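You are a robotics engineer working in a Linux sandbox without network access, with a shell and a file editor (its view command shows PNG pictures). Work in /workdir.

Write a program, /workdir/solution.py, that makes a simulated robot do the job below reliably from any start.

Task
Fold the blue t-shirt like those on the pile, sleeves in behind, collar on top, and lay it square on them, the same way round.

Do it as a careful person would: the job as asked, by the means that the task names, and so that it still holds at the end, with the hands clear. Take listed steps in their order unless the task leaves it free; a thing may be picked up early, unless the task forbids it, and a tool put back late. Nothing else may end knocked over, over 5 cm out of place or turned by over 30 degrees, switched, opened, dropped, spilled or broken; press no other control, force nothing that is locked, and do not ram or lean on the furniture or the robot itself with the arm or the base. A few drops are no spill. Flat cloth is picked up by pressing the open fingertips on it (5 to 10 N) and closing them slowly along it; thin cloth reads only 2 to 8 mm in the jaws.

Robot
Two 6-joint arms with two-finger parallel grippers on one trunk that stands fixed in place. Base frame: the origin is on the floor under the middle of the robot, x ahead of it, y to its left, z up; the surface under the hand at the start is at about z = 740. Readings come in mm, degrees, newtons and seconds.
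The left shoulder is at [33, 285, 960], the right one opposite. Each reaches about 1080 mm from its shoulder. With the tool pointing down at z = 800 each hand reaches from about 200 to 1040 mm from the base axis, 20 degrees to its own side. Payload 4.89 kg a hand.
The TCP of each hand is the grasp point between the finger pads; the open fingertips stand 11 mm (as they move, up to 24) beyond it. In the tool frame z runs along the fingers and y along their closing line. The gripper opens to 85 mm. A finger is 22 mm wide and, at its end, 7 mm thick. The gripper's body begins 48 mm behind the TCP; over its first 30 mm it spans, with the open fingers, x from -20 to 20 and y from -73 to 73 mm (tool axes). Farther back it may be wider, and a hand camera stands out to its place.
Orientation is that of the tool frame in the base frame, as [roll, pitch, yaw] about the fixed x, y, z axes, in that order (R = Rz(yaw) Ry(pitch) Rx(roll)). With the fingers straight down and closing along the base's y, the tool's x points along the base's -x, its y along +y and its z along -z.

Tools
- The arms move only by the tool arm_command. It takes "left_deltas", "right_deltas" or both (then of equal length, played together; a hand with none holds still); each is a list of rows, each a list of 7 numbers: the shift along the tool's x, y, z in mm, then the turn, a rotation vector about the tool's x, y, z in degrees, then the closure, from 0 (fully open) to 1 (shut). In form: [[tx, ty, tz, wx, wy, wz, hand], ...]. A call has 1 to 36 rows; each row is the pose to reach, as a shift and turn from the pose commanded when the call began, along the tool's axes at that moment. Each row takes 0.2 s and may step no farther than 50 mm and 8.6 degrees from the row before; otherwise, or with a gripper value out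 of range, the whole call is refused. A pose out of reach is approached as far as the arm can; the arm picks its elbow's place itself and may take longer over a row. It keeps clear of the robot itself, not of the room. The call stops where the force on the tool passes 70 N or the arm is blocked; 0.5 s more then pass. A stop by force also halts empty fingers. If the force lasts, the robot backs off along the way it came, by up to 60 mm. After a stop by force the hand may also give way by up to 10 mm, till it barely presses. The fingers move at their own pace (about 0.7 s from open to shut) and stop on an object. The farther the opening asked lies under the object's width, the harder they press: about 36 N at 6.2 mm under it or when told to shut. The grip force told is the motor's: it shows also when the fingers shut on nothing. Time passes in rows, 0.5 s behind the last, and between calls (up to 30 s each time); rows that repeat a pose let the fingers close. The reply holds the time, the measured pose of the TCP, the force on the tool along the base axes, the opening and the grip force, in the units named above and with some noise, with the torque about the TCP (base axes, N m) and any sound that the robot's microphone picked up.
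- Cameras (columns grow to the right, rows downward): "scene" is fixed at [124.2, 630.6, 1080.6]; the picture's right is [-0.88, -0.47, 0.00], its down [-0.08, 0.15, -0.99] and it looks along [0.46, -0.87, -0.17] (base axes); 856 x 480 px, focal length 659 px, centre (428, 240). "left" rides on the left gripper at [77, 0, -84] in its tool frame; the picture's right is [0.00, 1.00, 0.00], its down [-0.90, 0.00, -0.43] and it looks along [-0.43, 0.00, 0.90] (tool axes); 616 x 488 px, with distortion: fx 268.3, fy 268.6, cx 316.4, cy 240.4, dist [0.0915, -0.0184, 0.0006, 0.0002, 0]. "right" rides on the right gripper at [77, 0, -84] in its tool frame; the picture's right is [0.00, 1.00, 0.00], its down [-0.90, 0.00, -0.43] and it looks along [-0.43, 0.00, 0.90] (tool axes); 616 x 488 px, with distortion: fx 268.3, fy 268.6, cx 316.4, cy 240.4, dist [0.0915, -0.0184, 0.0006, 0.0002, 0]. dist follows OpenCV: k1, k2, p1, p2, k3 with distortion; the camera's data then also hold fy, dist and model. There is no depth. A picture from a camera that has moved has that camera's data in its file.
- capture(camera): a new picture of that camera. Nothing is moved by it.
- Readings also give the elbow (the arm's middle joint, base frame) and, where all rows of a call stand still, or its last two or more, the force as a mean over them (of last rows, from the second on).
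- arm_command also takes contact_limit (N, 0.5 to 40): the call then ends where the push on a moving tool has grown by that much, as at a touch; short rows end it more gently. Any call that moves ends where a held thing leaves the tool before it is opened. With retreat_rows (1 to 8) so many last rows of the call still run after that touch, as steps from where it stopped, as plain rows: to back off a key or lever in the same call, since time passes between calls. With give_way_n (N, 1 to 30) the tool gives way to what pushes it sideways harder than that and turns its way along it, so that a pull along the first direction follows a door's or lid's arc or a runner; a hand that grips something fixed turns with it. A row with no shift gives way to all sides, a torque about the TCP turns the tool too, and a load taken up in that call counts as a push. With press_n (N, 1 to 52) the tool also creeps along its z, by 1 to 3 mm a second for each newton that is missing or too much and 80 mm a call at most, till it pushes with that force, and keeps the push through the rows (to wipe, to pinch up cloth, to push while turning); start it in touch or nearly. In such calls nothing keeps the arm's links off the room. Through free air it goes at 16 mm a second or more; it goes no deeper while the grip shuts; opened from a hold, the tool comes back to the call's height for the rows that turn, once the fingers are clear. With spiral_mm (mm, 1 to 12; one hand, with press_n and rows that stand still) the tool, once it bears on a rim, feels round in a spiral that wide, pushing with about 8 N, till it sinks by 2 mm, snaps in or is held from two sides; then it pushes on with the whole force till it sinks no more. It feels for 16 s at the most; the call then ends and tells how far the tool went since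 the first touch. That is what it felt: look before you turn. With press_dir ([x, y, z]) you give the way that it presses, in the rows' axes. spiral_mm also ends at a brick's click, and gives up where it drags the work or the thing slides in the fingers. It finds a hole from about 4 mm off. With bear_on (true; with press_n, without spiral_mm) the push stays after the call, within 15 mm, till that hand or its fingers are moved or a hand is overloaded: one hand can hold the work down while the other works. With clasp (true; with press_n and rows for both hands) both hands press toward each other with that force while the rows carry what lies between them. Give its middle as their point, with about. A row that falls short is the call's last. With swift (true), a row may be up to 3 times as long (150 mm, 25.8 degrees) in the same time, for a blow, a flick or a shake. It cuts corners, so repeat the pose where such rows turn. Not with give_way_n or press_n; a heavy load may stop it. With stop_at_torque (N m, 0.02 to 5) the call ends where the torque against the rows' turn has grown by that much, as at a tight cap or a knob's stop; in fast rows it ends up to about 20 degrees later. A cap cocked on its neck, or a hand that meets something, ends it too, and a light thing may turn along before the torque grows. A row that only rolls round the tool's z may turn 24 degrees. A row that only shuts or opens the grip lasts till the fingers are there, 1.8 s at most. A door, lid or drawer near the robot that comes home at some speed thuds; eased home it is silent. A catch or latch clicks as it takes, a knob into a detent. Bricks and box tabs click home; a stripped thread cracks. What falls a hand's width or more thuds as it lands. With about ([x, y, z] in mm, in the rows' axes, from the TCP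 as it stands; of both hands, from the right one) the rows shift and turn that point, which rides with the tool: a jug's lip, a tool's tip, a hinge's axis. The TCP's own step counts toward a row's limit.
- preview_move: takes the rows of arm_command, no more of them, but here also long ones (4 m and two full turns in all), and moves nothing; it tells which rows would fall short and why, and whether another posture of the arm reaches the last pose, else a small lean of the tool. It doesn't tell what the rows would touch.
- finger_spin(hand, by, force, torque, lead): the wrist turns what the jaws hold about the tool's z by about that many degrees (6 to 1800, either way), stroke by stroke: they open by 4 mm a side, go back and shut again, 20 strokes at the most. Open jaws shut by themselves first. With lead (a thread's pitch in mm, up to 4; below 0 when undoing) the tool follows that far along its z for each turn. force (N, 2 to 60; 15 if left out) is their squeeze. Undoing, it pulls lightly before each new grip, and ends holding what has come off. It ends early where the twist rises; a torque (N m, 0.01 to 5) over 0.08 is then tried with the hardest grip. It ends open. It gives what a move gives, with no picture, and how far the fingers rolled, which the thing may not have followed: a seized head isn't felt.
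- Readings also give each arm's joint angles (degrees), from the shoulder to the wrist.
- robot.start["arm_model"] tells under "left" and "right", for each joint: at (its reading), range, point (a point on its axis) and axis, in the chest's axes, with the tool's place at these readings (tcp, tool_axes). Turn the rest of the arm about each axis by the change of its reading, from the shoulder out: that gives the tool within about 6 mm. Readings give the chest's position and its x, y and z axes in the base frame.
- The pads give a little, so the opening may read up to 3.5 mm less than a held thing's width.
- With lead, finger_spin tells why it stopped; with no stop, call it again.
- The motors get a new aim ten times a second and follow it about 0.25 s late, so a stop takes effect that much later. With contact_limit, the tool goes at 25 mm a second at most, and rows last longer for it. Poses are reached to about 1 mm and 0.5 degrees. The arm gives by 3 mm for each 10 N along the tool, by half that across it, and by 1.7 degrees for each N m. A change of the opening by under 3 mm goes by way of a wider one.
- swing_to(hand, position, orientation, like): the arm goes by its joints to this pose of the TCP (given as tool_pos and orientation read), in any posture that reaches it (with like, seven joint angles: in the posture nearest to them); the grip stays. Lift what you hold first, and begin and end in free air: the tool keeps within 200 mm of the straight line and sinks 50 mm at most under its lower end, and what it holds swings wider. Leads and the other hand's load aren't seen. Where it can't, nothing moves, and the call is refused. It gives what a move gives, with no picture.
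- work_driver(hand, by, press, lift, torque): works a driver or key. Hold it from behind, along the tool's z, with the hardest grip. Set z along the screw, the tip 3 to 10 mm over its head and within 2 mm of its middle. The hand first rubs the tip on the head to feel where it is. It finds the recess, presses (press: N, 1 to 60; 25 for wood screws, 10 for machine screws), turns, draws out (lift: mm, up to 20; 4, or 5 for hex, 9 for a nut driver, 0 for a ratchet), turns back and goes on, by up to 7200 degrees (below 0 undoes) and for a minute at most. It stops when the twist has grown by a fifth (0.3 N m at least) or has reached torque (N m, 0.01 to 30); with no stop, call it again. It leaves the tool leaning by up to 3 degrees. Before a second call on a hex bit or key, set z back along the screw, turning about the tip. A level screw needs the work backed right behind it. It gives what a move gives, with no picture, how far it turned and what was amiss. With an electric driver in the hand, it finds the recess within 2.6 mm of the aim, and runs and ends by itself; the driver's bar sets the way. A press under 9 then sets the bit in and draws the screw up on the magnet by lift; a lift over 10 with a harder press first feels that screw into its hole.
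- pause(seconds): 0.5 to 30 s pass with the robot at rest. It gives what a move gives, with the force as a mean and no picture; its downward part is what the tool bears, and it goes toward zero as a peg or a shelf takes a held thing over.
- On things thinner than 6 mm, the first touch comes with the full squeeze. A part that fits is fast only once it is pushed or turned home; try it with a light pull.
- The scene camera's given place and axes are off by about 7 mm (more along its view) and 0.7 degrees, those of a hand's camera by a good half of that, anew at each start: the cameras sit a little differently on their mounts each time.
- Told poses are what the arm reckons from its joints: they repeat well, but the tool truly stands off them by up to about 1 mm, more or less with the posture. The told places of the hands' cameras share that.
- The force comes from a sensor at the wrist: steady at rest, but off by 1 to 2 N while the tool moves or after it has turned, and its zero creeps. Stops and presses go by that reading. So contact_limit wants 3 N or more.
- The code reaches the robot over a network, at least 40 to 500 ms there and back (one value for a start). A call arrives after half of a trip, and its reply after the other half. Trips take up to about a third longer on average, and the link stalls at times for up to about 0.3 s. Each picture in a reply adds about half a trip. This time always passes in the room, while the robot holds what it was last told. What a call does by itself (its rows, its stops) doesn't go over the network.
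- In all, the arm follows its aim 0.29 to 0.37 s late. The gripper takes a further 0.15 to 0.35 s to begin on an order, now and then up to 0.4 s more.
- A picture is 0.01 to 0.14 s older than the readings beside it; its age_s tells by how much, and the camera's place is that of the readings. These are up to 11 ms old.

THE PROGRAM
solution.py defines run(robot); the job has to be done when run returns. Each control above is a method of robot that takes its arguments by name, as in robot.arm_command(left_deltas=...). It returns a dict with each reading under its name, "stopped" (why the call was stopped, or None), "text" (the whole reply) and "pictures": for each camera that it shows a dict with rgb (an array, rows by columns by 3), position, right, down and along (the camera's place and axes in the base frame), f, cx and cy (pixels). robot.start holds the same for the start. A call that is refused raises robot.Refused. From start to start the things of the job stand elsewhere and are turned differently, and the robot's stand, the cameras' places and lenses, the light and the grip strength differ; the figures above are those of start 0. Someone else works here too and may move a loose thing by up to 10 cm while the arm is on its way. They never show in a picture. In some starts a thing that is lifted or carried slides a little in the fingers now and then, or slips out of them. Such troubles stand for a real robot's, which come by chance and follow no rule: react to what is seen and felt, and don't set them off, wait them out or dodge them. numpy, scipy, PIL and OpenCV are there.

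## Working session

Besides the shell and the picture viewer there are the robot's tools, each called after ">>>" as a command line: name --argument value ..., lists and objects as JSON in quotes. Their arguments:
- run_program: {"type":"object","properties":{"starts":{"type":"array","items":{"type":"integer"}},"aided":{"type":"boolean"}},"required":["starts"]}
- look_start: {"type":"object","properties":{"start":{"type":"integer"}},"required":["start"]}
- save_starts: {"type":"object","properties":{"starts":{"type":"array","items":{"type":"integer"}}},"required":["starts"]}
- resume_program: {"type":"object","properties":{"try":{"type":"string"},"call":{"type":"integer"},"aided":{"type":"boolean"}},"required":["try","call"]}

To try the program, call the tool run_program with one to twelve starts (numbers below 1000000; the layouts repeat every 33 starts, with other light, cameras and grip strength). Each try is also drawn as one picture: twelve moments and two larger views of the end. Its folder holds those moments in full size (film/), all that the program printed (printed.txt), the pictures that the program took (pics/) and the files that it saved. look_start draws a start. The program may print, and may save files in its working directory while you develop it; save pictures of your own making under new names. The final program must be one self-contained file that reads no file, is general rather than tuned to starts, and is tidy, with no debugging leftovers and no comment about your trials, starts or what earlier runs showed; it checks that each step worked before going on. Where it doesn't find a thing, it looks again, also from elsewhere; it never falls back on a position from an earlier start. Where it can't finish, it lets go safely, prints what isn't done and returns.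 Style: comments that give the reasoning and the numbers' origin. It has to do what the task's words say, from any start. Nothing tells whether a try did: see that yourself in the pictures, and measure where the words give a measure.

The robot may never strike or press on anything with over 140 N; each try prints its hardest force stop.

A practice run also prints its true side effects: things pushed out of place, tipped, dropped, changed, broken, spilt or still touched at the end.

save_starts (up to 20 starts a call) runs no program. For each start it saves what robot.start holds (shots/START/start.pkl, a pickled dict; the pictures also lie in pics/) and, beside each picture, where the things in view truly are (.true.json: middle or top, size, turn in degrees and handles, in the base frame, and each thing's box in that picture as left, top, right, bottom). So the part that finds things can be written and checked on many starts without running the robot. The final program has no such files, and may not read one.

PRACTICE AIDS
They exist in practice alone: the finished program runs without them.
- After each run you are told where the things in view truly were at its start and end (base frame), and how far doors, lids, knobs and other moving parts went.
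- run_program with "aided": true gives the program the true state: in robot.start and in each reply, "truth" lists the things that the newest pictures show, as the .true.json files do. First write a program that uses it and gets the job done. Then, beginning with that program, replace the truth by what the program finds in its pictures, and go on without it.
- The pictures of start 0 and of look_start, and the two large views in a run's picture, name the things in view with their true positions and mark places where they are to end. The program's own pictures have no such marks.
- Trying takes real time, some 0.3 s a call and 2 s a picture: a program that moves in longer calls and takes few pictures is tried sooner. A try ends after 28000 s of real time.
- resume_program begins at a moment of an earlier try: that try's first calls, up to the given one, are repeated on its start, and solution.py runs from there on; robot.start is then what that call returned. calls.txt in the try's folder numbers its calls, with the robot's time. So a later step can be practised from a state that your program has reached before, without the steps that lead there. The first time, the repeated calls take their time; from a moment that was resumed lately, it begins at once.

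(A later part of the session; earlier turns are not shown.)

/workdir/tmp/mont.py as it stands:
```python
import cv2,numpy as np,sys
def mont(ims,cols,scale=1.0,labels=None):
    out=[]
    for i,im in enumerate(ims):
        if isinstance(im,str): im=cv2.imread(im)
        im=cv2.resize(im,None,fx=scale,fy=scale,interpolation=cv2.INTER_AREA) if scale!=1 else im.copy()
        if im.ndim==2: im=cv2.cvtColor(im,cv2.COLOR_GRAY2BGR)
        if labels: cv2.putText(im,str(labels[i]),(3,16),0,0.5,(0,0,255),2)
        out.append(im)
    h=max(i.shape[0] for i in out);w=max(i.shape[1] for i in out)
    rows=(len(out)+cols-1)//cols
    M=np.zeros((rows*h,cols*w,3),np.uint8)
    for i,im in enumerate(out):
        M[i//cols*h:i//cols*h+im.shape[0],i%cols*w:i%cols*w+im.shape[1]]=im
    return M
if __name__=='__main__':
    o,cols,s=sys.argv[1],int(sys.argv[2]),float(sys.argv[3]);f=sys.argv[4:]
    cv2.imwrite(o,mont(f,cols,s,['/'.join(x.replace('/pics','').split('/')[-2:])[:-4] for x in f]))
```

View /workdir/tmp/a.png

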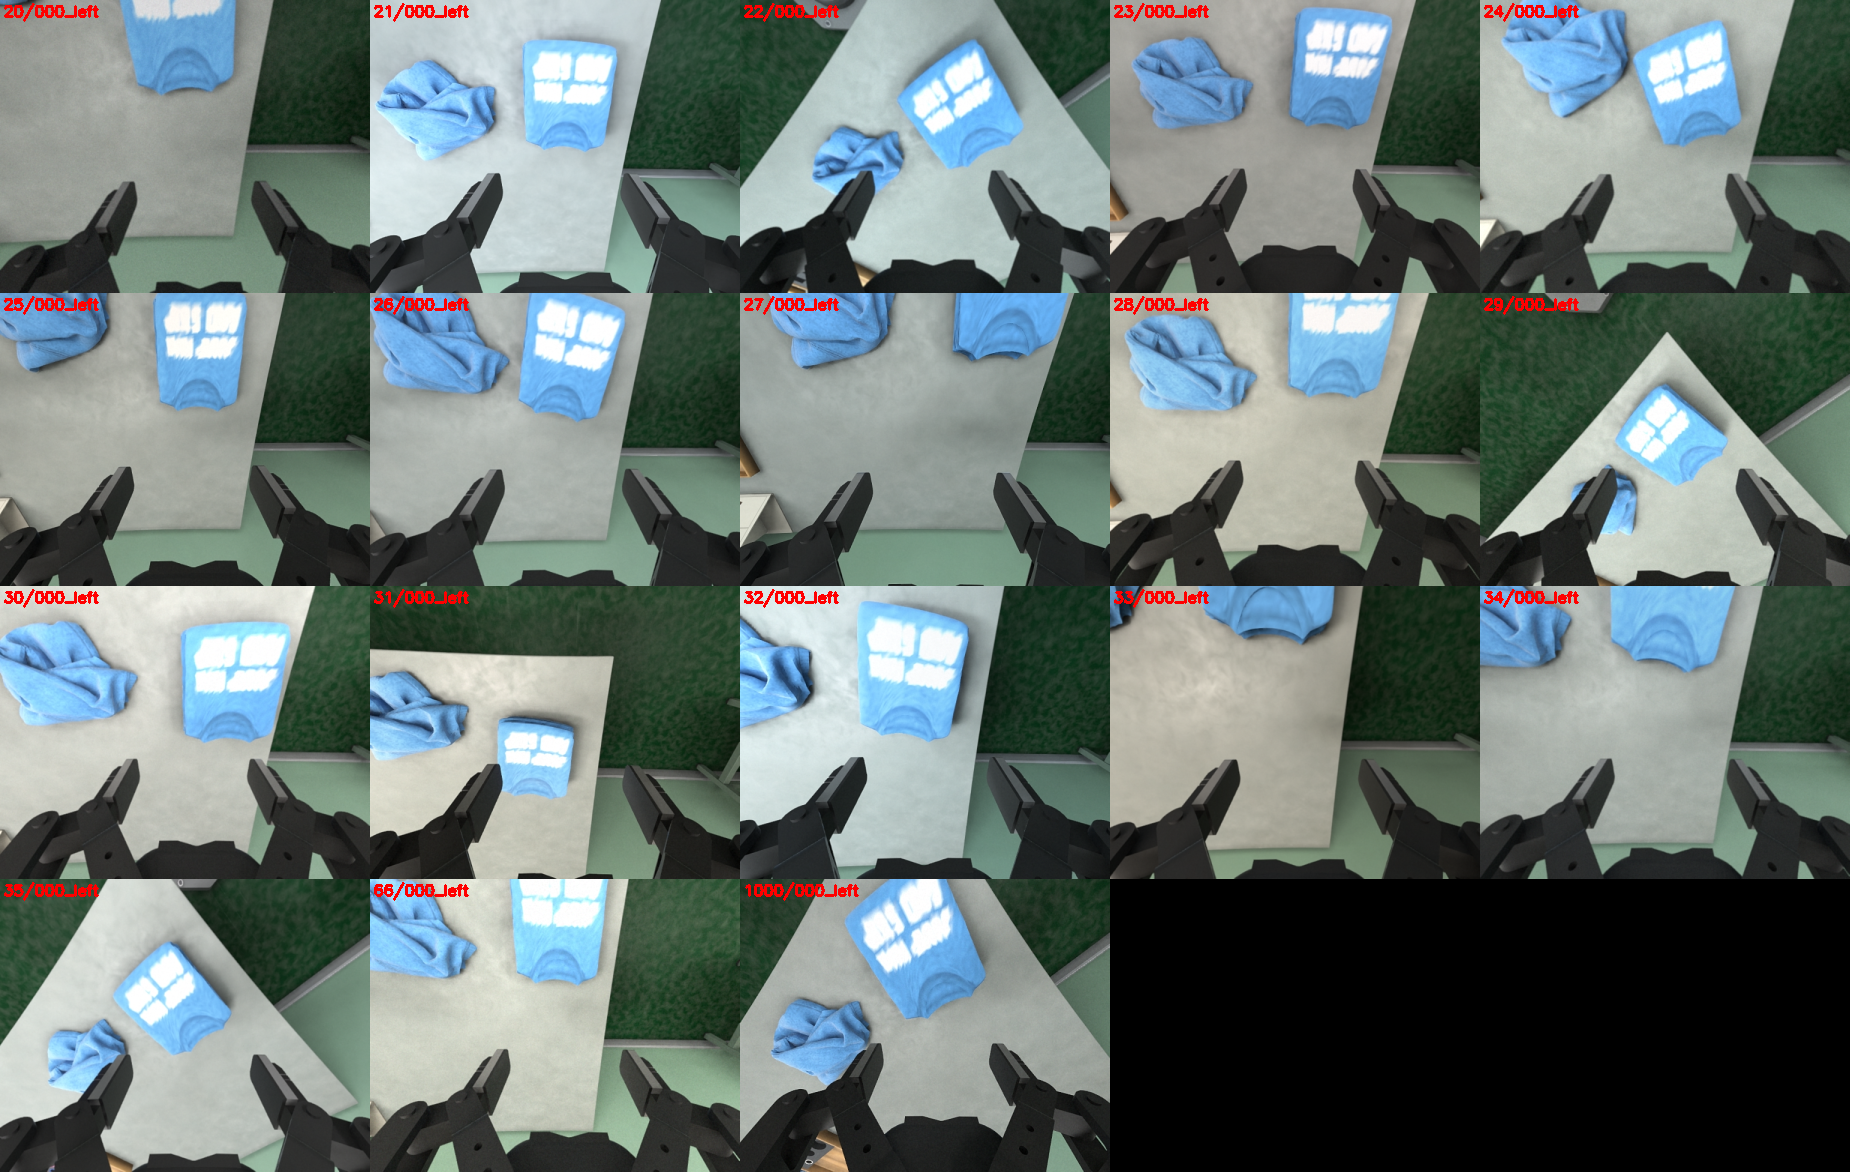

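```bash
mkdir -p /workdir/dev; cd /workdir/dev; cat > lib0.py <<'E'
import time, pickle
import numpy as np, cv2
from scipy.spatial.transform import Rotation as Rot, Slerp
HANDS=("left","right")
def unit(v):
    v=np.asarray(v,float); return v/np.linalg.norm(v)
def down(yaw=0.0,lean=0.0,toward=None):
    R=Rot.from_euler("z",yaw,degrees=True).as_matrix()@np.diag([-1.,1,-1])
    t=np.radians(yaw if toward is None else toward)
    return Rot.from_rotvec(np.radians(lean)*np.array([np.sin(t),-np.cos(t),0])).as_matrix()@R
class Bot:
    def __init__(s,robot):
        s.r=robot; s.last=robot.start; s.n=0; s.t0=time.time()
        s.grip={h:(1.0 if s.last[h+"_gripper_force"]>5 else float(np.clip(1-s.last[h+"_gripper_width"]/85,0,1))) for h in HANDS} if "left_tool_pos" in s.last else None
        if s.grip is None:
            s.last=robot.pause(seconds=0.5)
            s.grip={h:(1.0 if s.last[h+"_gripper_force"]>5 else float(np.clip(1-s.last[h+"_gripper_width"]/85,0,1))) for h in HANDS}
    def pos(s,h): return np.array(s.last[h+"_tool_pos"],float)
    def rot(s,h): return Rot.from_euler("xyz",s.last[h+"_orientation"],degrees=True).as_matrix()
    def log(s,tag):
        l=s.last
        print("%-10s t=%.1f wall=%.0f"%(tag,l["time_s"],time.time()-s.t0),*["| %s p%s f%s w%s"%(h[0],l[h+"_tool_pos"],l[h+"_force"],l[h+"_gripper_width"]) for h in HANDS],l["stopped"],flush=True)
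    def rows(s,h,poses):
        p0,R0=s.pos(h),s.rot(h)
        return [[*map(float,R0.T@(p-p0)),*map(float,Rot.from_matrix(R0.T@R).as_rotvec(degrees=True)),float(g)] for p,R,g in poses]
    def path(s,legs,tag="move",**kw):
        """legs: dicts with left/right=(p,R,g) (None keeps), step (mm per row), n (least rows)"""
        hands=[h for h in HANDS if any(h in l for l in legs)]
        cur={h:(s.pos(h),s.rot(h),s.grip[h]) for h in hands}; tr={h:[] for h in hands}
        for l in legs:
            tgt={h:tuple(c if t is None else (np.asarray(t,float)) for c,t in zip(cur[h],l.get(h,(None,)*3))) for h in hands}
            rv={h:Rot.from_matrix(cur[h][1].T@tgt[h][1]).as_rotvec() for h in hands}
            n=int(np.ceil(max([l.get("n",1)]+[np.linalg.norm(tgt[h][0]-cur[h][0])/l.get("step",45) for h in hands]+[np.degrees(np.linalg.norm(rv[h]))/l.get("turn",7.8) for h in hands])))
            for h in hands:
                for i in range(1,n+1):
                    a=i/n
                    tr[h].append((cur[h][0]*(1-a)+tgt[h][0]*a,cur[h][1]@Rot.from_rotvec(rv[h]*a).as_matrix(),cur[h][2]*(1-a)+tgt[h][2]*a))
            cur=tgt
        N=len(tr[hands[0]])
        for i in range(0,N,36):
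            s.last=s.r.arm_command(**{h+"_deltas":s.rows(h,tr[h][i:i+36]) for h in hands},**kw)
            for h in hands: s.grip[h]=float(tr[h][min(i+36,N)-1][2])
            s.log(tag+"/%d"%len(tr[hands[0]][i:i+36]))
            if s.last["stopped"]: break
        return s.last
    def shot(s,cam,name):
        r=s.r.capture(camera=cam); p=dict(r["pictures"][cam]); p["truth"]=r.get("truth")
        p["read"]={k:v for k,v in s.last.items() if k not in("pictures","truth")}
        pickle.dump(p,open("%s.pkl"%name,"wb"))
        for t in r.get("truth") or []:
            if t["name"]=="blue t-shirt": print("   ",name,t)
        return p
E
cat > e1.py <<'E'
def run(robot):
    b=Bot(robot)
    b.path([dict(left=([560,300,900],down(),0),right=([560,-100,880],down(),0))])
    print(b.last["text"],list(b.last["pictures"]),list(b.last))
    b.shot("left","pile_top"); b.shot("right","heap1")
    b.path([dict(right=([560,30,860],down(),0),left=([560,300,1000],down(),0))])
    b.shot("right","heap2")
    b.path([dict(right=([600,-145,800],down(-55),0.3))])
    b.shot("right","heap3")
    b.path([dict(right=([600,-145,775],None,None))])
    b.path([dict(right=([600,-145,740],None,None),step=5)],contact_limit=4); print(b.last["text"])
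    b.path([dict(right=(None,None,None),n=3),dict(right=(None,None,1),n=8)],press_n=6); print(b.last["text"])
    b.shot("right","grip")
    b.path([dict(right=([560,-100,1000],None,None),step=35),dict(right=([560,-150,1400],down(0),None))])
    b.path([dict(left=([560,250,1100],down(-90,50),0))])
    b.shot("left","hang"); b.shot("scene","hang_s"); b.shot("right","hang_r")
    b.last=robot.pause(seconds=1); b.log("pause")
E
cat lib0.py e1.py > ../solution.py
```

```text
(no output)
```

>>> run_program --starts '[0]' --aided true

```text
start 0: the program ran to its end; ended at 22 s after 17 calls; force stops 0; side effects: gift tee is still touched; picture: runs/004_start0/film.png
truly, at the start (base frame, mm): blue t-shirt middle [524.0, -29.0, 766.0], its own corners (two of the hem, then the upper outer ends) [[538.0, -41.0, 741.0], [527.0, 25.0, 741.0], [520.0, 66.0, 745.0], [559.0, -121.0, 741.0]], the middle of its top edge [565.0, 79.0, 741.0], 24% lying open; folded blue t-shirt middle [499.0, 308.0, 792.0], turned -93.0 degrees; folded blue t-shirt middle [503.0, 299.0, 771.0], turned -92.0 degrees; touch-up case middle [785.0, -445.0, 755.0], turned -90.0 degrees
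truly, at the end (base frame, mm): blue t-shirt middle [540.0, -149.0, 1134.0], its own corners (two of the hem, then the upper outer ends) [[618.0, -183.0, 1089.0], [504.0, -178.0, 924.0], [485.0, -143.0, 924.0], [570.0, -133.0, 1373.0]], the middle of its top edge [571.0, -97.0, 1148.0], 11% lying open; folded blue t-shirt middle [499.0, 308.0, 792.0], turned -93.0 degrees; folded blue t-shirt middle [503.0, 299.0, 771.0], turned -92.0 degrees; folded blue t-shirt middle [508.0, 303.0, 750.0], turned -95.0 degrees

left_gripper_width: 85.3
left_gripper_force: 0.1
left_joint angles: [-1.4, 4.3, 0.0, 107.0, 111.3, 90.4, -1.7]
left_elbow: [92.0, 413.9, 1384.0]
right_tool_pos: [599.5, -144.8, 763.9]
right_orientation: [180.0, 0.0, 125.1]
right_force: [-1.0, -0.8, 5.8]
right_mean force: [-1.01, -0.54, 7.24]
right_torque: [0.04, 0.03, -0.02]
right_gripper_width: 1.4
right_gripper_force: 27.6
right_joint angles: [14.2, 34.8, 0.0, 105.9, 140.6, 90.0, 69.1]
right_elbow: [292.9, -354.2, 1309.2]
right joints allow a turn about the tool's z of: [100.0, -240.0]
chest position: [0.0, -0.1, 960.0]
chest axes: [[1.0, 0.0, 0.0001], [0.0, 1.0, 0.0], [-0.0001, 0.0, 1.0]]
    grip {'name': 'blue t-shirt', 'centre': [525.0, -29.0, 766.0], 'corners': [[437.0, -79.0, 771.0], [597.0, -141.0, 754.0], [584.0, 74.0, 742.0], [433.0, 45.0, 746.0]], 'top_z': 813.0, 'own_corners': [[538.0, -41.0, 741.0], [527.0, 25.0, 741.0], [520.0, 66.0, 745.0], [564.0, -119.0, 741.0]], 'lies_open': 0.24, 'neck': [565.0, 79.0, 741.0]}
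move/16    t=17.1 wall=131 | l p[560.5, 299.8, 999.8] f[-0.1, -0.3, 0.2] w85.3 | r p[561.2, -150.2, 1397.9] f[-0.9, 2.4, -3.4] w1.4 None
move/13    t=20.4 wall=162 | l p[560.3, 249.7, 1101.2] f[-2.2, -0.9, -2.6] w85.3 | r p[560.3, -150.3, 1398.0] f[-1.4, 2.9, -3.0] w1.4 None
    hang {'name': 'blue t-shirt', 'centre': [540.0, -150.0, 1134.0], 'corners': [[471.0, -112.0, 987.0], [494.0, -226.0, 985.0], [622.0, -169.0, 1089.0], [590.0, -85.0, 1194.0]], 'top_z': 1397.0, 'own_corners': [[622.0, -169.0, 1089.0], [509.0, -184.0, 924.0], [485.0, -151.0, 924.0], [570.0, -133.0, 1373.0]], 'lies_open': 0.12, 'neck': [565.0, -94.0, 1148.0]}
    hang_s {'name': 'blue t-shirt', 'centre': [539.0, -150.0, 1134.0], 'corners': [[471.0, -111.0, 987.0], [492.0, -225.0, 985.0], [622.0, -170.0, 1089.0], [590.0, -85.0, 1194.0]], 'top_z': 1397.0, 'own_corners': [[622.0, -170.0, 1089.0], [508.0, -183.0, 924.0], [483.0, -149.0, 924.0], [570.0, -133.0, 1373.0]], 'lies_open': 0.11, 'neck': [566.0, -94.0, 1148.0]}
    hang_r {'name': 'blue t-shirt', 'centre': [539.0, -149.0, 1134.0], 'corners': [[472.0, -110.0, 987.0], [490.0, -223.0, 985.0], [621.0, -172.0, 1089.0], [590.0, -85.0, 1194.0]], 'top_z': 1397.0, 'own_corners': [[621.0, -172.0, 1089.0], [507.0, -182.0, 924.0], [484.0, -148.0, 924.0], [570.0, -133.0, 1373.0]], 'lies_open': 0.12, 'neck': [566.0, -94.0, 1148.0]}
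pause      t=22.4 wall=184 | l p[559.7, 249.6, 1100.3] f[-1.9, -0.8, -2.4] w85.3 | r p[560.5, -150.3, 1397.8] f[-1.3, 3.1, -3.5] w1.4 None
```

```bash
cd /workdir/runs/004_start0; ls . pics film; cat calls.txt; cut -c1-400 printed.txt | head -70
```

```text
.:
calls.txt
film
film.png
grip.pkl
hang.pkl
hang_r.pkl
hang_s.pkl
heap1.pkl
heap2.pkl
heap3.pkl
pics
pile_top.pkl
printed.txt
solution.py

film:
00_0s.png
01_0s.png
02_6s.png
03_6s.png
04_13s.png
05_13s.png
06_20s.png
07_20s.png
08_21s.png
09_21s.png
10_22s.png
11_22s.png

pics:
000_left.json
000_left.png
000_right.json
000_right.png
000_scene.json
000_scene.png
002_left.json
002_left.png
003_right.json
003_right.png
005_right.json
005_right.png
008_right.json
008_right.png
013_right.json
013_right.png
017_left.json
017_left.png
018_scene.json
018_scene.png
019_right.json
019_right.png
1 1.9 s arm_command
2 2.0 s capture
3 2.1 s capture
4 3.6 s arm_command
5 3.7 s capture
6 6.1 s arm_command
7 6.2 s capture
8 7.1 s arm_command
9 8.8 s arm_command
10 12.7 s arm_command
11 12.8 s capture
12 17.1 s arm_command
13 20.4 s arm_command
14 20.5 s capture
15 20.6 s capture
16 20.7 s capture
17 22.4 s pause
move/6     t=1.9 wall=1 | l p[559.7, 300.1, 900.6] f[-0.1, 0.0, 0.2] w85.3 | r p[559.1, -100.0, 879.6] f[-0.4, 0.6, 0.2] w85.3 None
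time_s: 1.9
left_tool_pos: [559.7, 300.1, 900.6]
left_orientation: [-179.8, 0.0, -179.8]
left_force: [-0.1, 0.0, 0.2]
left_torque: [0.05, -0.01, 0.01]
left_gripper_width: 85.3
left_gripper_force: 0.2
left_joint angles: [-1.7, 11.2, 0.0, 115.6, 126.8, 89.8, -1.6]
left_elbow: [141.9, 415.1, 1376.9]
right_tool_pos: [559.1, -100.0, 879.6]
right_orientation: [-179.8, -0.1, 180.0]
right_force: [-0.4, 0.6, 0.2]
right_torque: [-0.06, -0.05, -0.01]
right_gripper_width: 85.3
right_gripper_force: 0.0
right_joint angles: [19.6, 22.4, 0.0, 103.8, 126.0, 90.1, 19.6]
right_elbow: [209.9, -358.9, 1353.1]
left joints allow a turn about the tool's z of: [170.0, -170.0]
right joints allow a turn about the tool's z of: [150.0, -190.0]
chest position: [0.0, -0.1, 960.0]
chest axes: [[1.0, 0.0001, 0.0002], [-0.0001, 1.0, 0.0], [-0.0002, 0.0, 1.0]] [] ['stopped', 'text', 'time_s', 'left_tool_pos', 'left_orientation', 'left_force', 'left_torque', 'left_gripper_width', 'left_gripper_force', 'left_joint angles', 'left_elbow', 'right_tool_pos', 'right_orientation', 'right_force', 'right_torque', 'right_gripper_width', 'right_gripper_force', 'right_joint angles', 'right
    pile_top {'name': 'blue t-shirt', 'centre': [524.0, -29.0, 766.0], 'corners': [[437.0, -79.0, 771.0], [583.0, -149.0, 747.0], [595.0, 61.0, 748.0], [433.0, 45.0, 746.0]], 'top_z': 813.0, 'own_corners': [[538.0, -41.0, 741.0], [527.0, 25.0, 741.0], [520.0, 66.0, 745.0], [559.0, -121.0, 741.0]], 'lies_open': 0.24, 'neck': [565.0, 79.0, 741.0]}
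    heap1 {'name': 'blue t-shirt', 'centre': [524.0, -29.0, 766.0], 'corners': [[437.0, -79.0, 771.0], [583.0, -149.0, 747.0], [595.0, 61.0, 748.0], [433.0, 45.0, 746.0]], 'top_z': 813.0, 'own_corners': [[538.0, -41.0, 741.0], [527.0, 25.0, 741.0], [520.0, 66.0, 745.0], [559.0, -121.0, 741.0]], 'lies_open': 0.24, 'neck': [565.0, 79.0, 741.0]}
move/3     t=3.6 wall=5 | l p[560.2, 299.8, 999.8] f[-0.8, 0.5, -0.5] w85.3 | r p[560.7, 30.5, 860.8] f[-0.3, 0.2, 0.0] w85.3 None
    heap2 {'name': 'blue t-shirt', 'centre': [524.0, -29.0, 766.0], 'corners': [[437.0, -79.0, 771.0], [583.0, -149.0, 747.0], [595.0, 61.0, 748.0], [433.0, 45.0, 746.0]], 'top_z': 813.0, 'own_corners': [[538.0, -41.0, 741.0], [527.0, 25.0, 741.0], [520.0, 66.0, 745.0], [559.0, -121.0, 741.0]], 'lies_open': 0.24, 'neck': [565.0, 79.0, 741.0]}
move/8     t=6.1 wall=8 | l p[560.3, 299.8, 999.8] f[0.0, 0.6, -0.5] w85.3 | r p[599.9, -146.0, 800.4] f[0.9, -3.3, 2.8] w60.1 None
    heap3 {'name': 'blue t-shirt', 'centre': [524.0, -29.0, 766.0], 'corners': [[437.0, -79.0, 771.0], [583.0, -149.0, 747.0], [595.0, 61.0, 748.0], [433.0, 45.0, 746.0]], 'top_z': 813.0, 'own_corners': [[538.0, -41.0, 741.0], [527.0, 25.0, 741.0], [520.0, 66.0, 745.0], [559.0, -121.0, 741.0]], 'lies_open': 0.24, 'neck': [565.0, 79.0, 741.0]}
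move/1     t=7.1 wall=16 | l p[560.2, 299.7, 999.8] f[-0.3, 0.3, 0.1] w85.3 | r p[600.4, -144.1, 774.4] f[1.1, -3.0, 3.0] w60.1 None
move/7     t=8.8 wall=35 | l p[560.3, 299.8, 999.8] f[0.3, 0.7, -0.1] w85.3 | r p[600.2, -144.8, 758.6] f[0.0, -0.1, 1.6] w60.1 stopped in row 6 (right hand): the force on the tool changed by as much as was asked; the commanded pose now lies on the row's line, as far along as the tool got
time_s: 8.8
left_tool_pos: [560.3, 299.8, 999.8]
left_orientation: [179.6, 0.1, 179.6]
left_force: [0.3, 0.7, -0.1]
left_torque: [-0.08, 0.04, -0.02]
left_gripper_width: 85.3
left_gripper_force: 0.0
left_joint angles: [-1.4, 4.3, 0.0, 107.0, 111.3, 90.4, -1.7]
left_elbow: [92.0, 413.9, 1384.0]
right_tool_pos: [600.2, -144.8, 758.6]
right_orientation: [179.9, -0.1, 125.1]
right_force: [0.0, -0.1, 1.6]
right_torque: [0.0, 0.02, -0.01]
right_gripper_width: 60.1
right_gripper_force: 0.3
right_joint angles: [14.2, 35.3, 0.0, 106.0, 141.4, 89.9, 69.1]
right_elbow: [297.1, -353.1, 1307.1]
right joints allow a turn about the tool's z of: [100.0, -240.0]
chest position: [0.1, -0.1, 960.0]
chest axes: [[1.0, 0.0, 0.0], [0.0, 1.0, 0.0], [0.0, 0.0, 1.0]]
stopped in row 6 (right hand): the force on the tool changed by as much as was asked; the commanded pose now lies on the row's line, as far along as the tool got
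move/11    t=12.7 wall=74 | l p[560.1, 299.8, 999.9] f[0.1, 0.3, -1.0] w85.3 | r p[599.5, -144.8, 763.9] f[-1.0, -0.8, 5.8] w1.4 None
time_s: 12.7
left_tool_pos: [560.1, 299.8, 999.9]
left_orientation: [179.6, 0.1, 179.6]
left_force: [0.1, 0.3, -1.0]
left_mean force: [0.07, 0.05, -0.57]
left_torque: [-0.02, 0.02, -0.03]
left_gripper_width: 85.3
left_gripper_force: 0.1
left_joint angles: [-1.4, 4.3, 0.0, 107.0, 111.3, 90.4, -1.7]
left_elbow: [92.0, 413.9, 1384.0]
right_tool_pos: [599.5, -144.8, 763.9]
right_orientation: [180.0, 0.0, 125.1]
right_force: [-1.0, -0.8, 5.8]
right_mean force: [-1.01, -0.54, 7.24]
right_torque: [0.04, 0.03, -0.02]
right_gripper_width: 1.4
right_gripper_force: 27.6
right_joint angles: [14.2, 34.8, 0.0, 105.9, 140.6, 90.0, 69.1]
```

View /workdir/runs/004_start0/film.png

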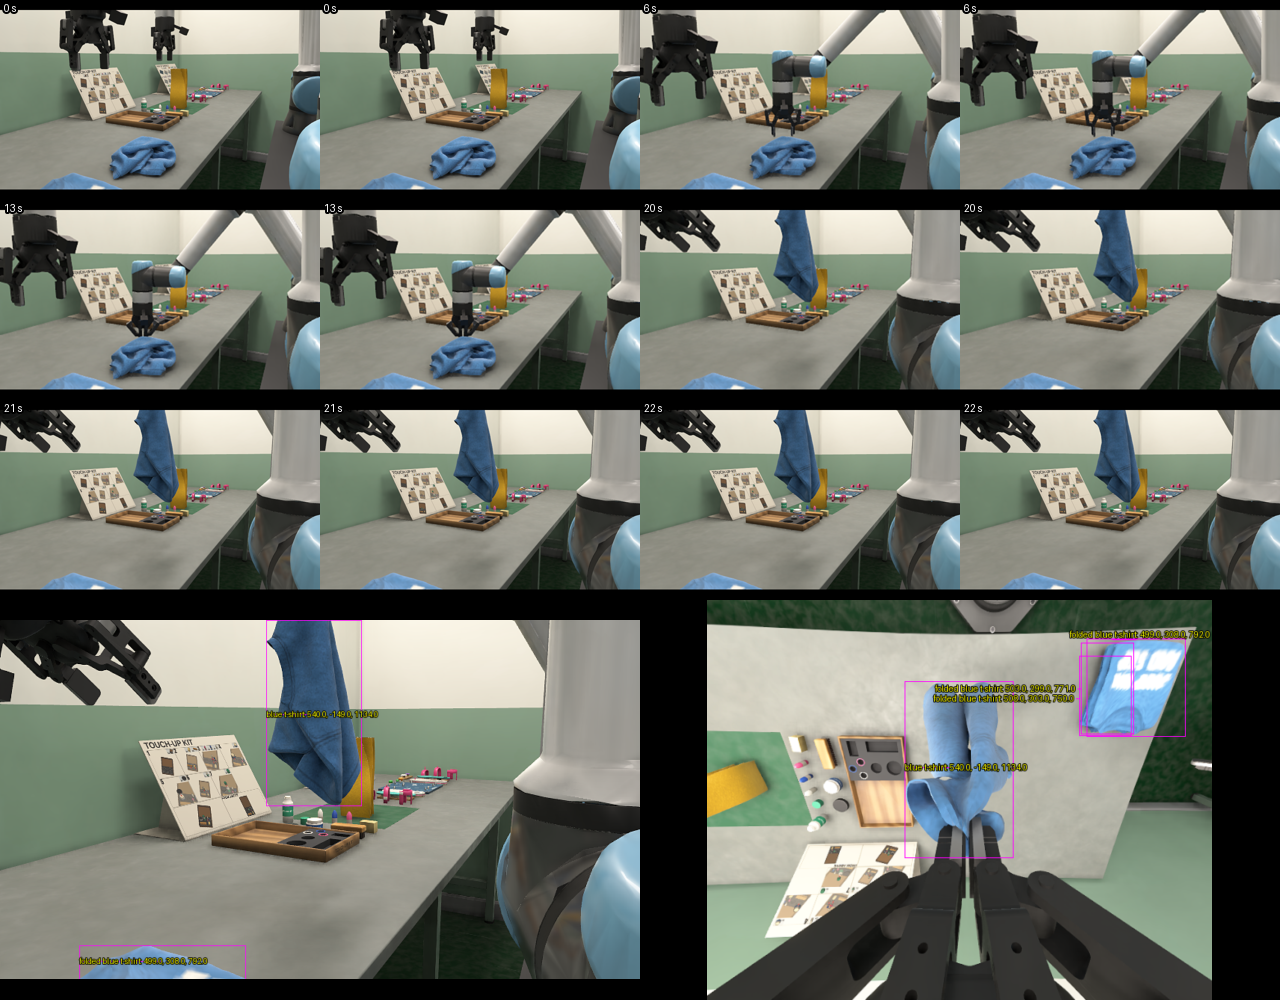

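```bash
cd /workdir/runs/004_start0/pics; python3 /workdir/tmp/mont.py /workdir/tmp/a.png 3 1 002_left.png 003_right.png 005_right.png 008_right.png 013_right.png 017_left.png; python3 /workdir/tmp/mont.py /workdir/tmp/b.png 2 1 018_scene.png /workdir/shots/{10,2,6,3,18}/pics/000_scene.png
```

```text
(no output)
```

View /workdir/tmp/a.png

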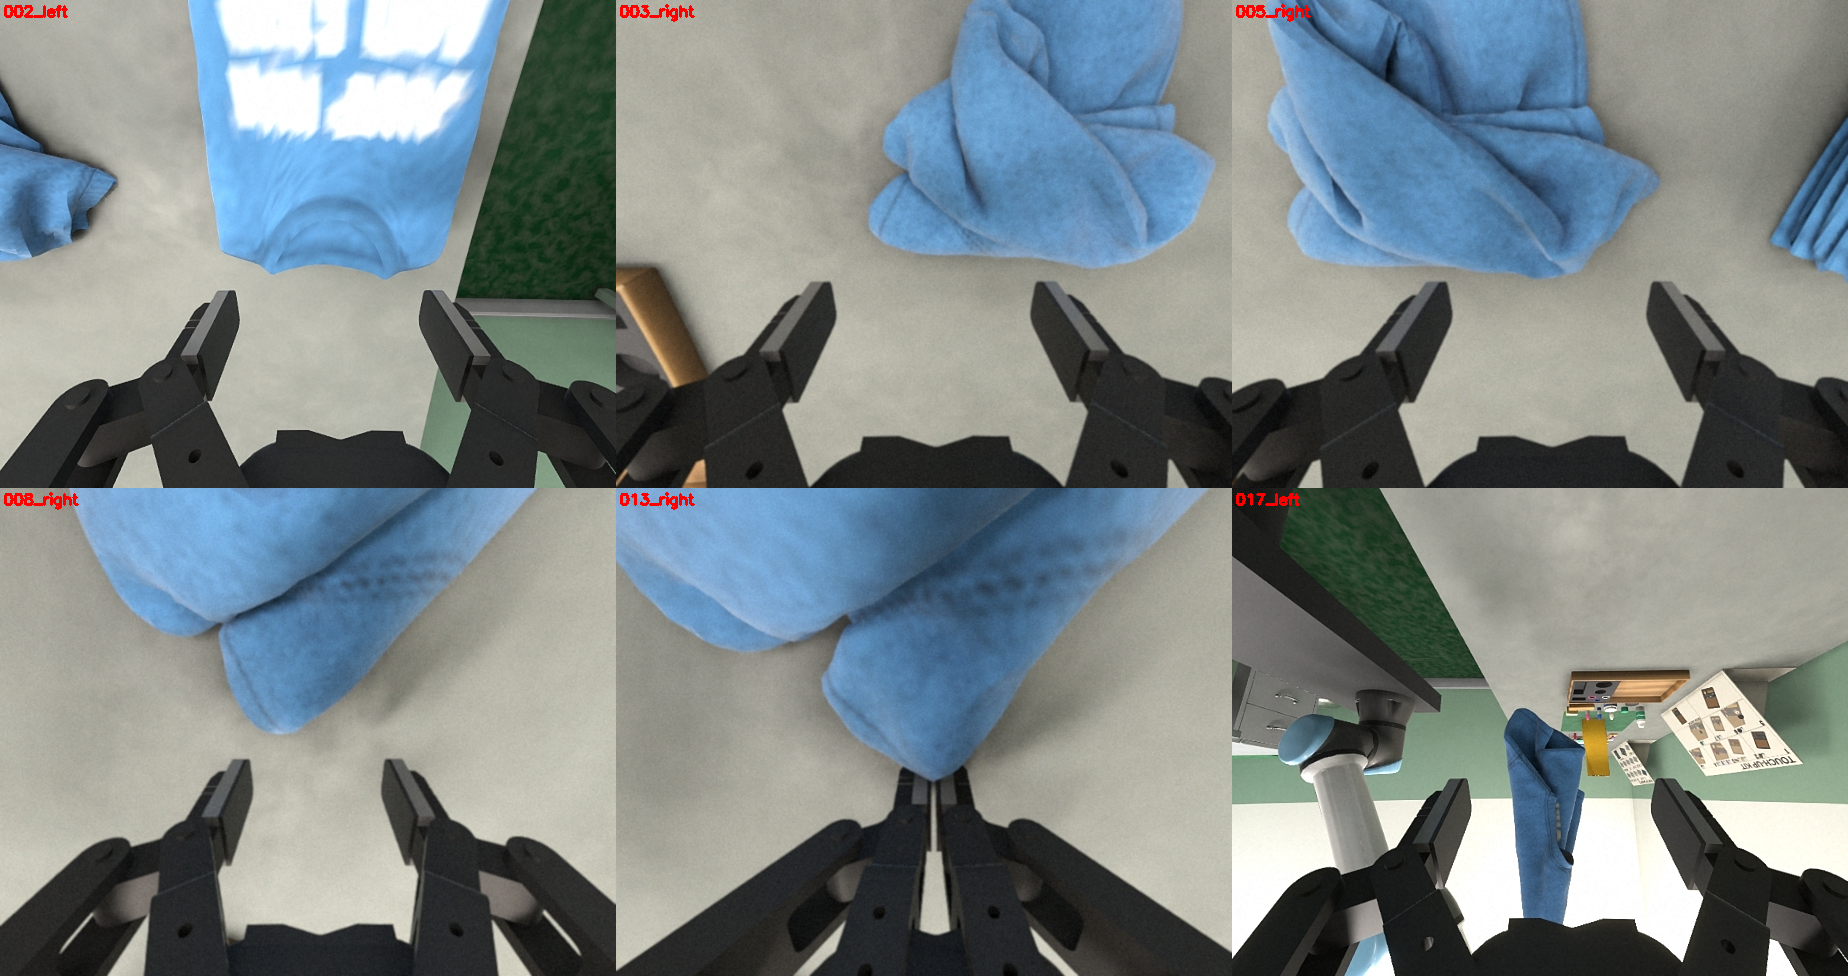

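View /workdir/tmp/b.png

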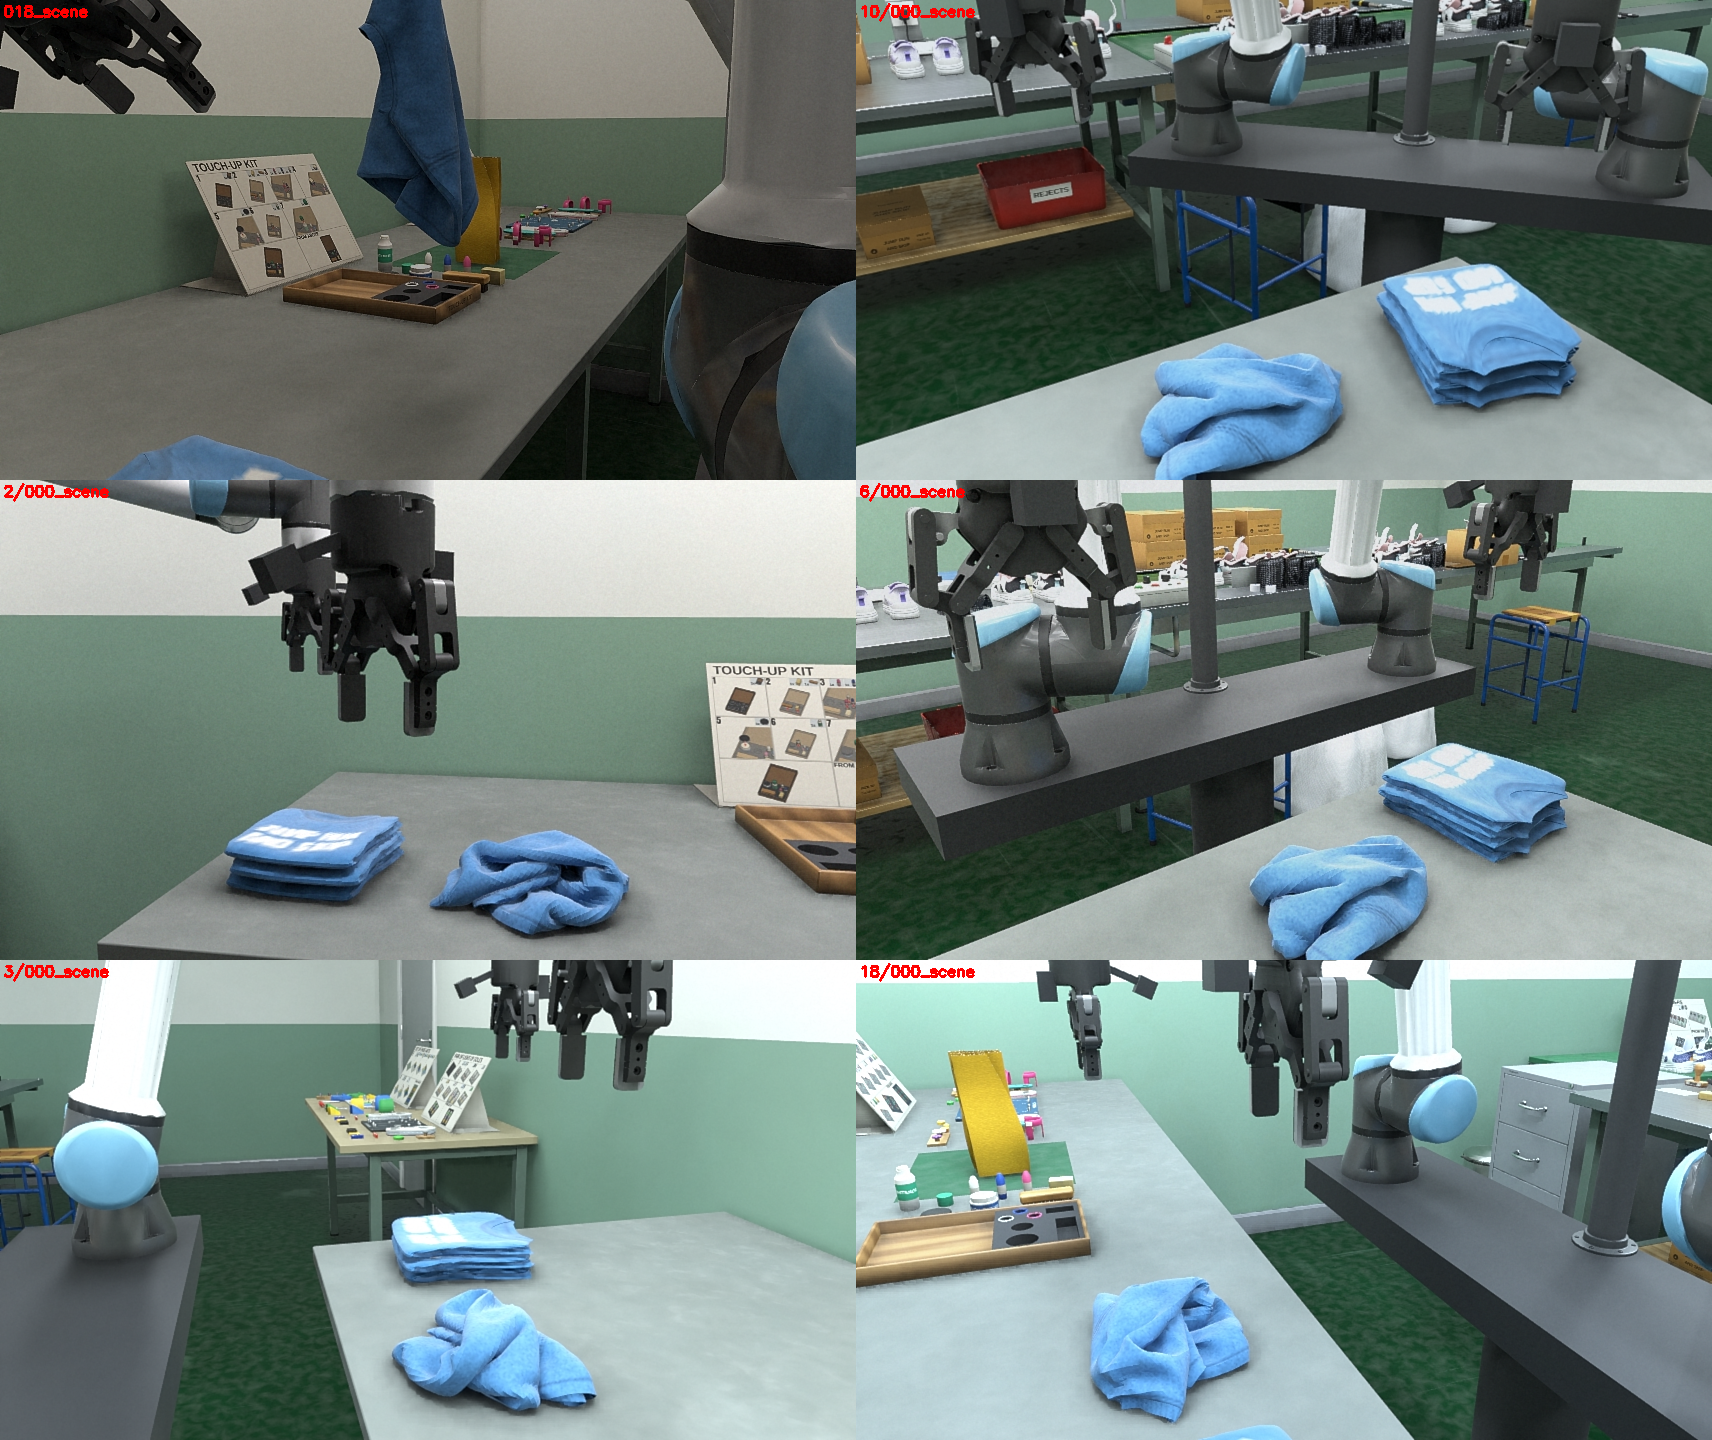

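```bash
cd /workdir/dev; cat > vis0.py <<'E'
import numpy as np,cv2,pickle
def project(p,P):
    d=np.asarray(P,float)-p["position"]
    z=d@p["along"]; zz=np.maximum(z,1e-6); x=(d@p["right"])/zz; y=(d@p["down"])/zz
    k1,k2,p1,p2,k3=p.get("dist",[0]*5); r2=x*x+y*y; ok=(z>1)&(r2<3.2); r2=np.minimum(r2,4)
    g=1+r2*(k1+r2*(k2+r2*k3))
    u=p["f"]*(x*g+2*p1*x*y+p2*(r2+2*x*x))+p["cx"]; v=p.get("fy",p["f"])*(y*g+p1*(r2+2*y*y)+2*p2*x*y)+p["cy"]
    return np.where(ok,u,-1e4),np.where(ok,v,-1e4)
def ortho(p,z=742,x=(100,1400),y=(-800,900),res=2):
    X,Y=np.meshgrid(np.arange(x[1],x[0],-res),np.arange(y[1],y[0],-res),indexing='ij')
    u,v=project(p,np.dstack([X,Y,np.full(X.shape,z)]))
    return cv2.remap(np.ascontiguousarray(p["rgb"][...,::-1]),u.astype('f4'),v.astype('f4'),cv2.INTER_CUBIC)
def grid(im,x,y,res,step=100):
    im=im.copy()
    for a in range(int(np.ceil(x[0]/step))*step,x[1],step):
        r=int((x[1]-a)/res); im[r:r+1,::4]=(0,255,255); cv2.putText(im,str(a),(0,r),0,.4,(0,0,255),1)
    for a in range(int(np.ceil(y[0]/step))*step,y[1],step):
        c=int((y[1]-a)/res); im[::4,c:c+1]=(0,255,255); cv2.putText(im,str(a),(c,im.shape[0]-4),0,.4,(0,0,255),1)
    return im
E
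cat > /workdir/tmp/t.py <<'E'
import sys; sys.path[:0]=['/workdir/dev','/workdir/tmp']
from vis0 import *; from mont import mont
ims=[];S=[0,2,7,10,22,29,15,31,14,11,9,24]
for s in S:
    d=pickle.load(open(f'/workdir/shots/{s}/start.pkl','rb'))['pictures']
    im=None
    for c in ['scene','right','left']:
        o=ortho(d[c],740,res=4)
        if im is None: im=o
        else:
            m=o.max(2)>90; im[m]=o[m]
    im=grid(im,(100,1400),(-800,900),4,200)
    for by,col in((420,(0,0,255)),(-420,(255,0,255))):
        for r in(920,1060): cv2.circle(im,(int((900-by)/4),int((1400-60)/4)),r//4,col,1)
    ims.append(im)
cv2.imwrite('/workdir/tmp/a.png',mont(ims,4,1,S))
E
python3 /workdir/tmp/t.py
```

```text
(no output)
```

View /workdir/tmp/a.png

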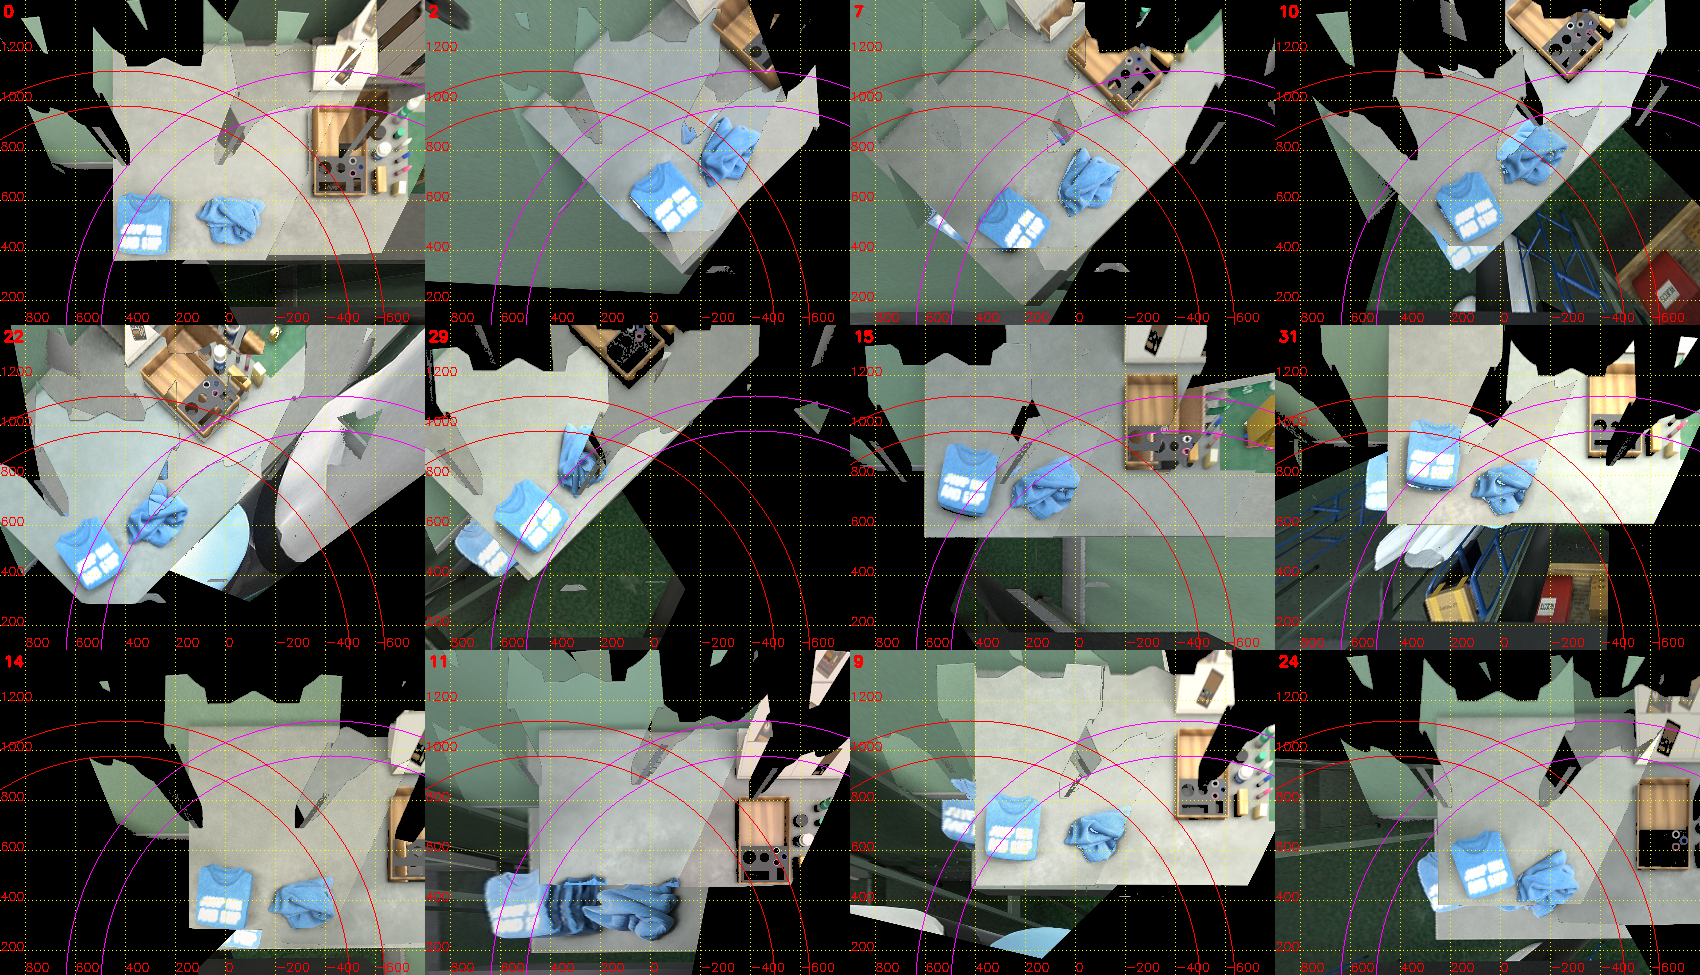

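```bash
cat > /workdir/tmp/t.py <<'E'
import sys; sys.path[:0]=['/workdir/dev','/workdir/tmp']
from vis0 import *; from mont import mont
ims=[]
x,y=(380,660),(-200,160)
for n in ['heap1','heap2','pile_top']:
    p=pickle.load(open(f'/workdir/runs/004_start0/{n}.pkl','rb'))
    ims.append(grid(ortho(p,747,x,y,.4),x,y,.4,50))
p=pickle.load(open(f'/workdir/shots/0/start.pkl','rb'))['pictures']['left']
ims.append(grid(ortho(p,747,x,y,.4),x,y,.4,50))
cv2.imwrite('/workdir/tmp/a.png',mont(ims,2,1))
ims=[]
import json
for s in [2,3,4,6,7,9,10,12,14,15,18,19]:
    im=cv2.imread(f'/workdir/shots/{s}/pics/000_scene.png'); b=[t for t in json.load(open(f'/workdir/shots/{s}/pics/000_scene.true.json'))['things'] if t['name']=='blue t-shirt'][0]['box']
    ims.append(cv2.resize(im[b[1]-3:b[3]+3,b[0]-3:b[2]+3],None,fx=2.4,fy=2.4,interpolation=cv2.INTER_CUBIC))
cv2.imwrite('/workdir/tmp/b.png',mont(ims,3,1))
E
python3 /workdir/tmp/t.py
```

```text
(no output)
```

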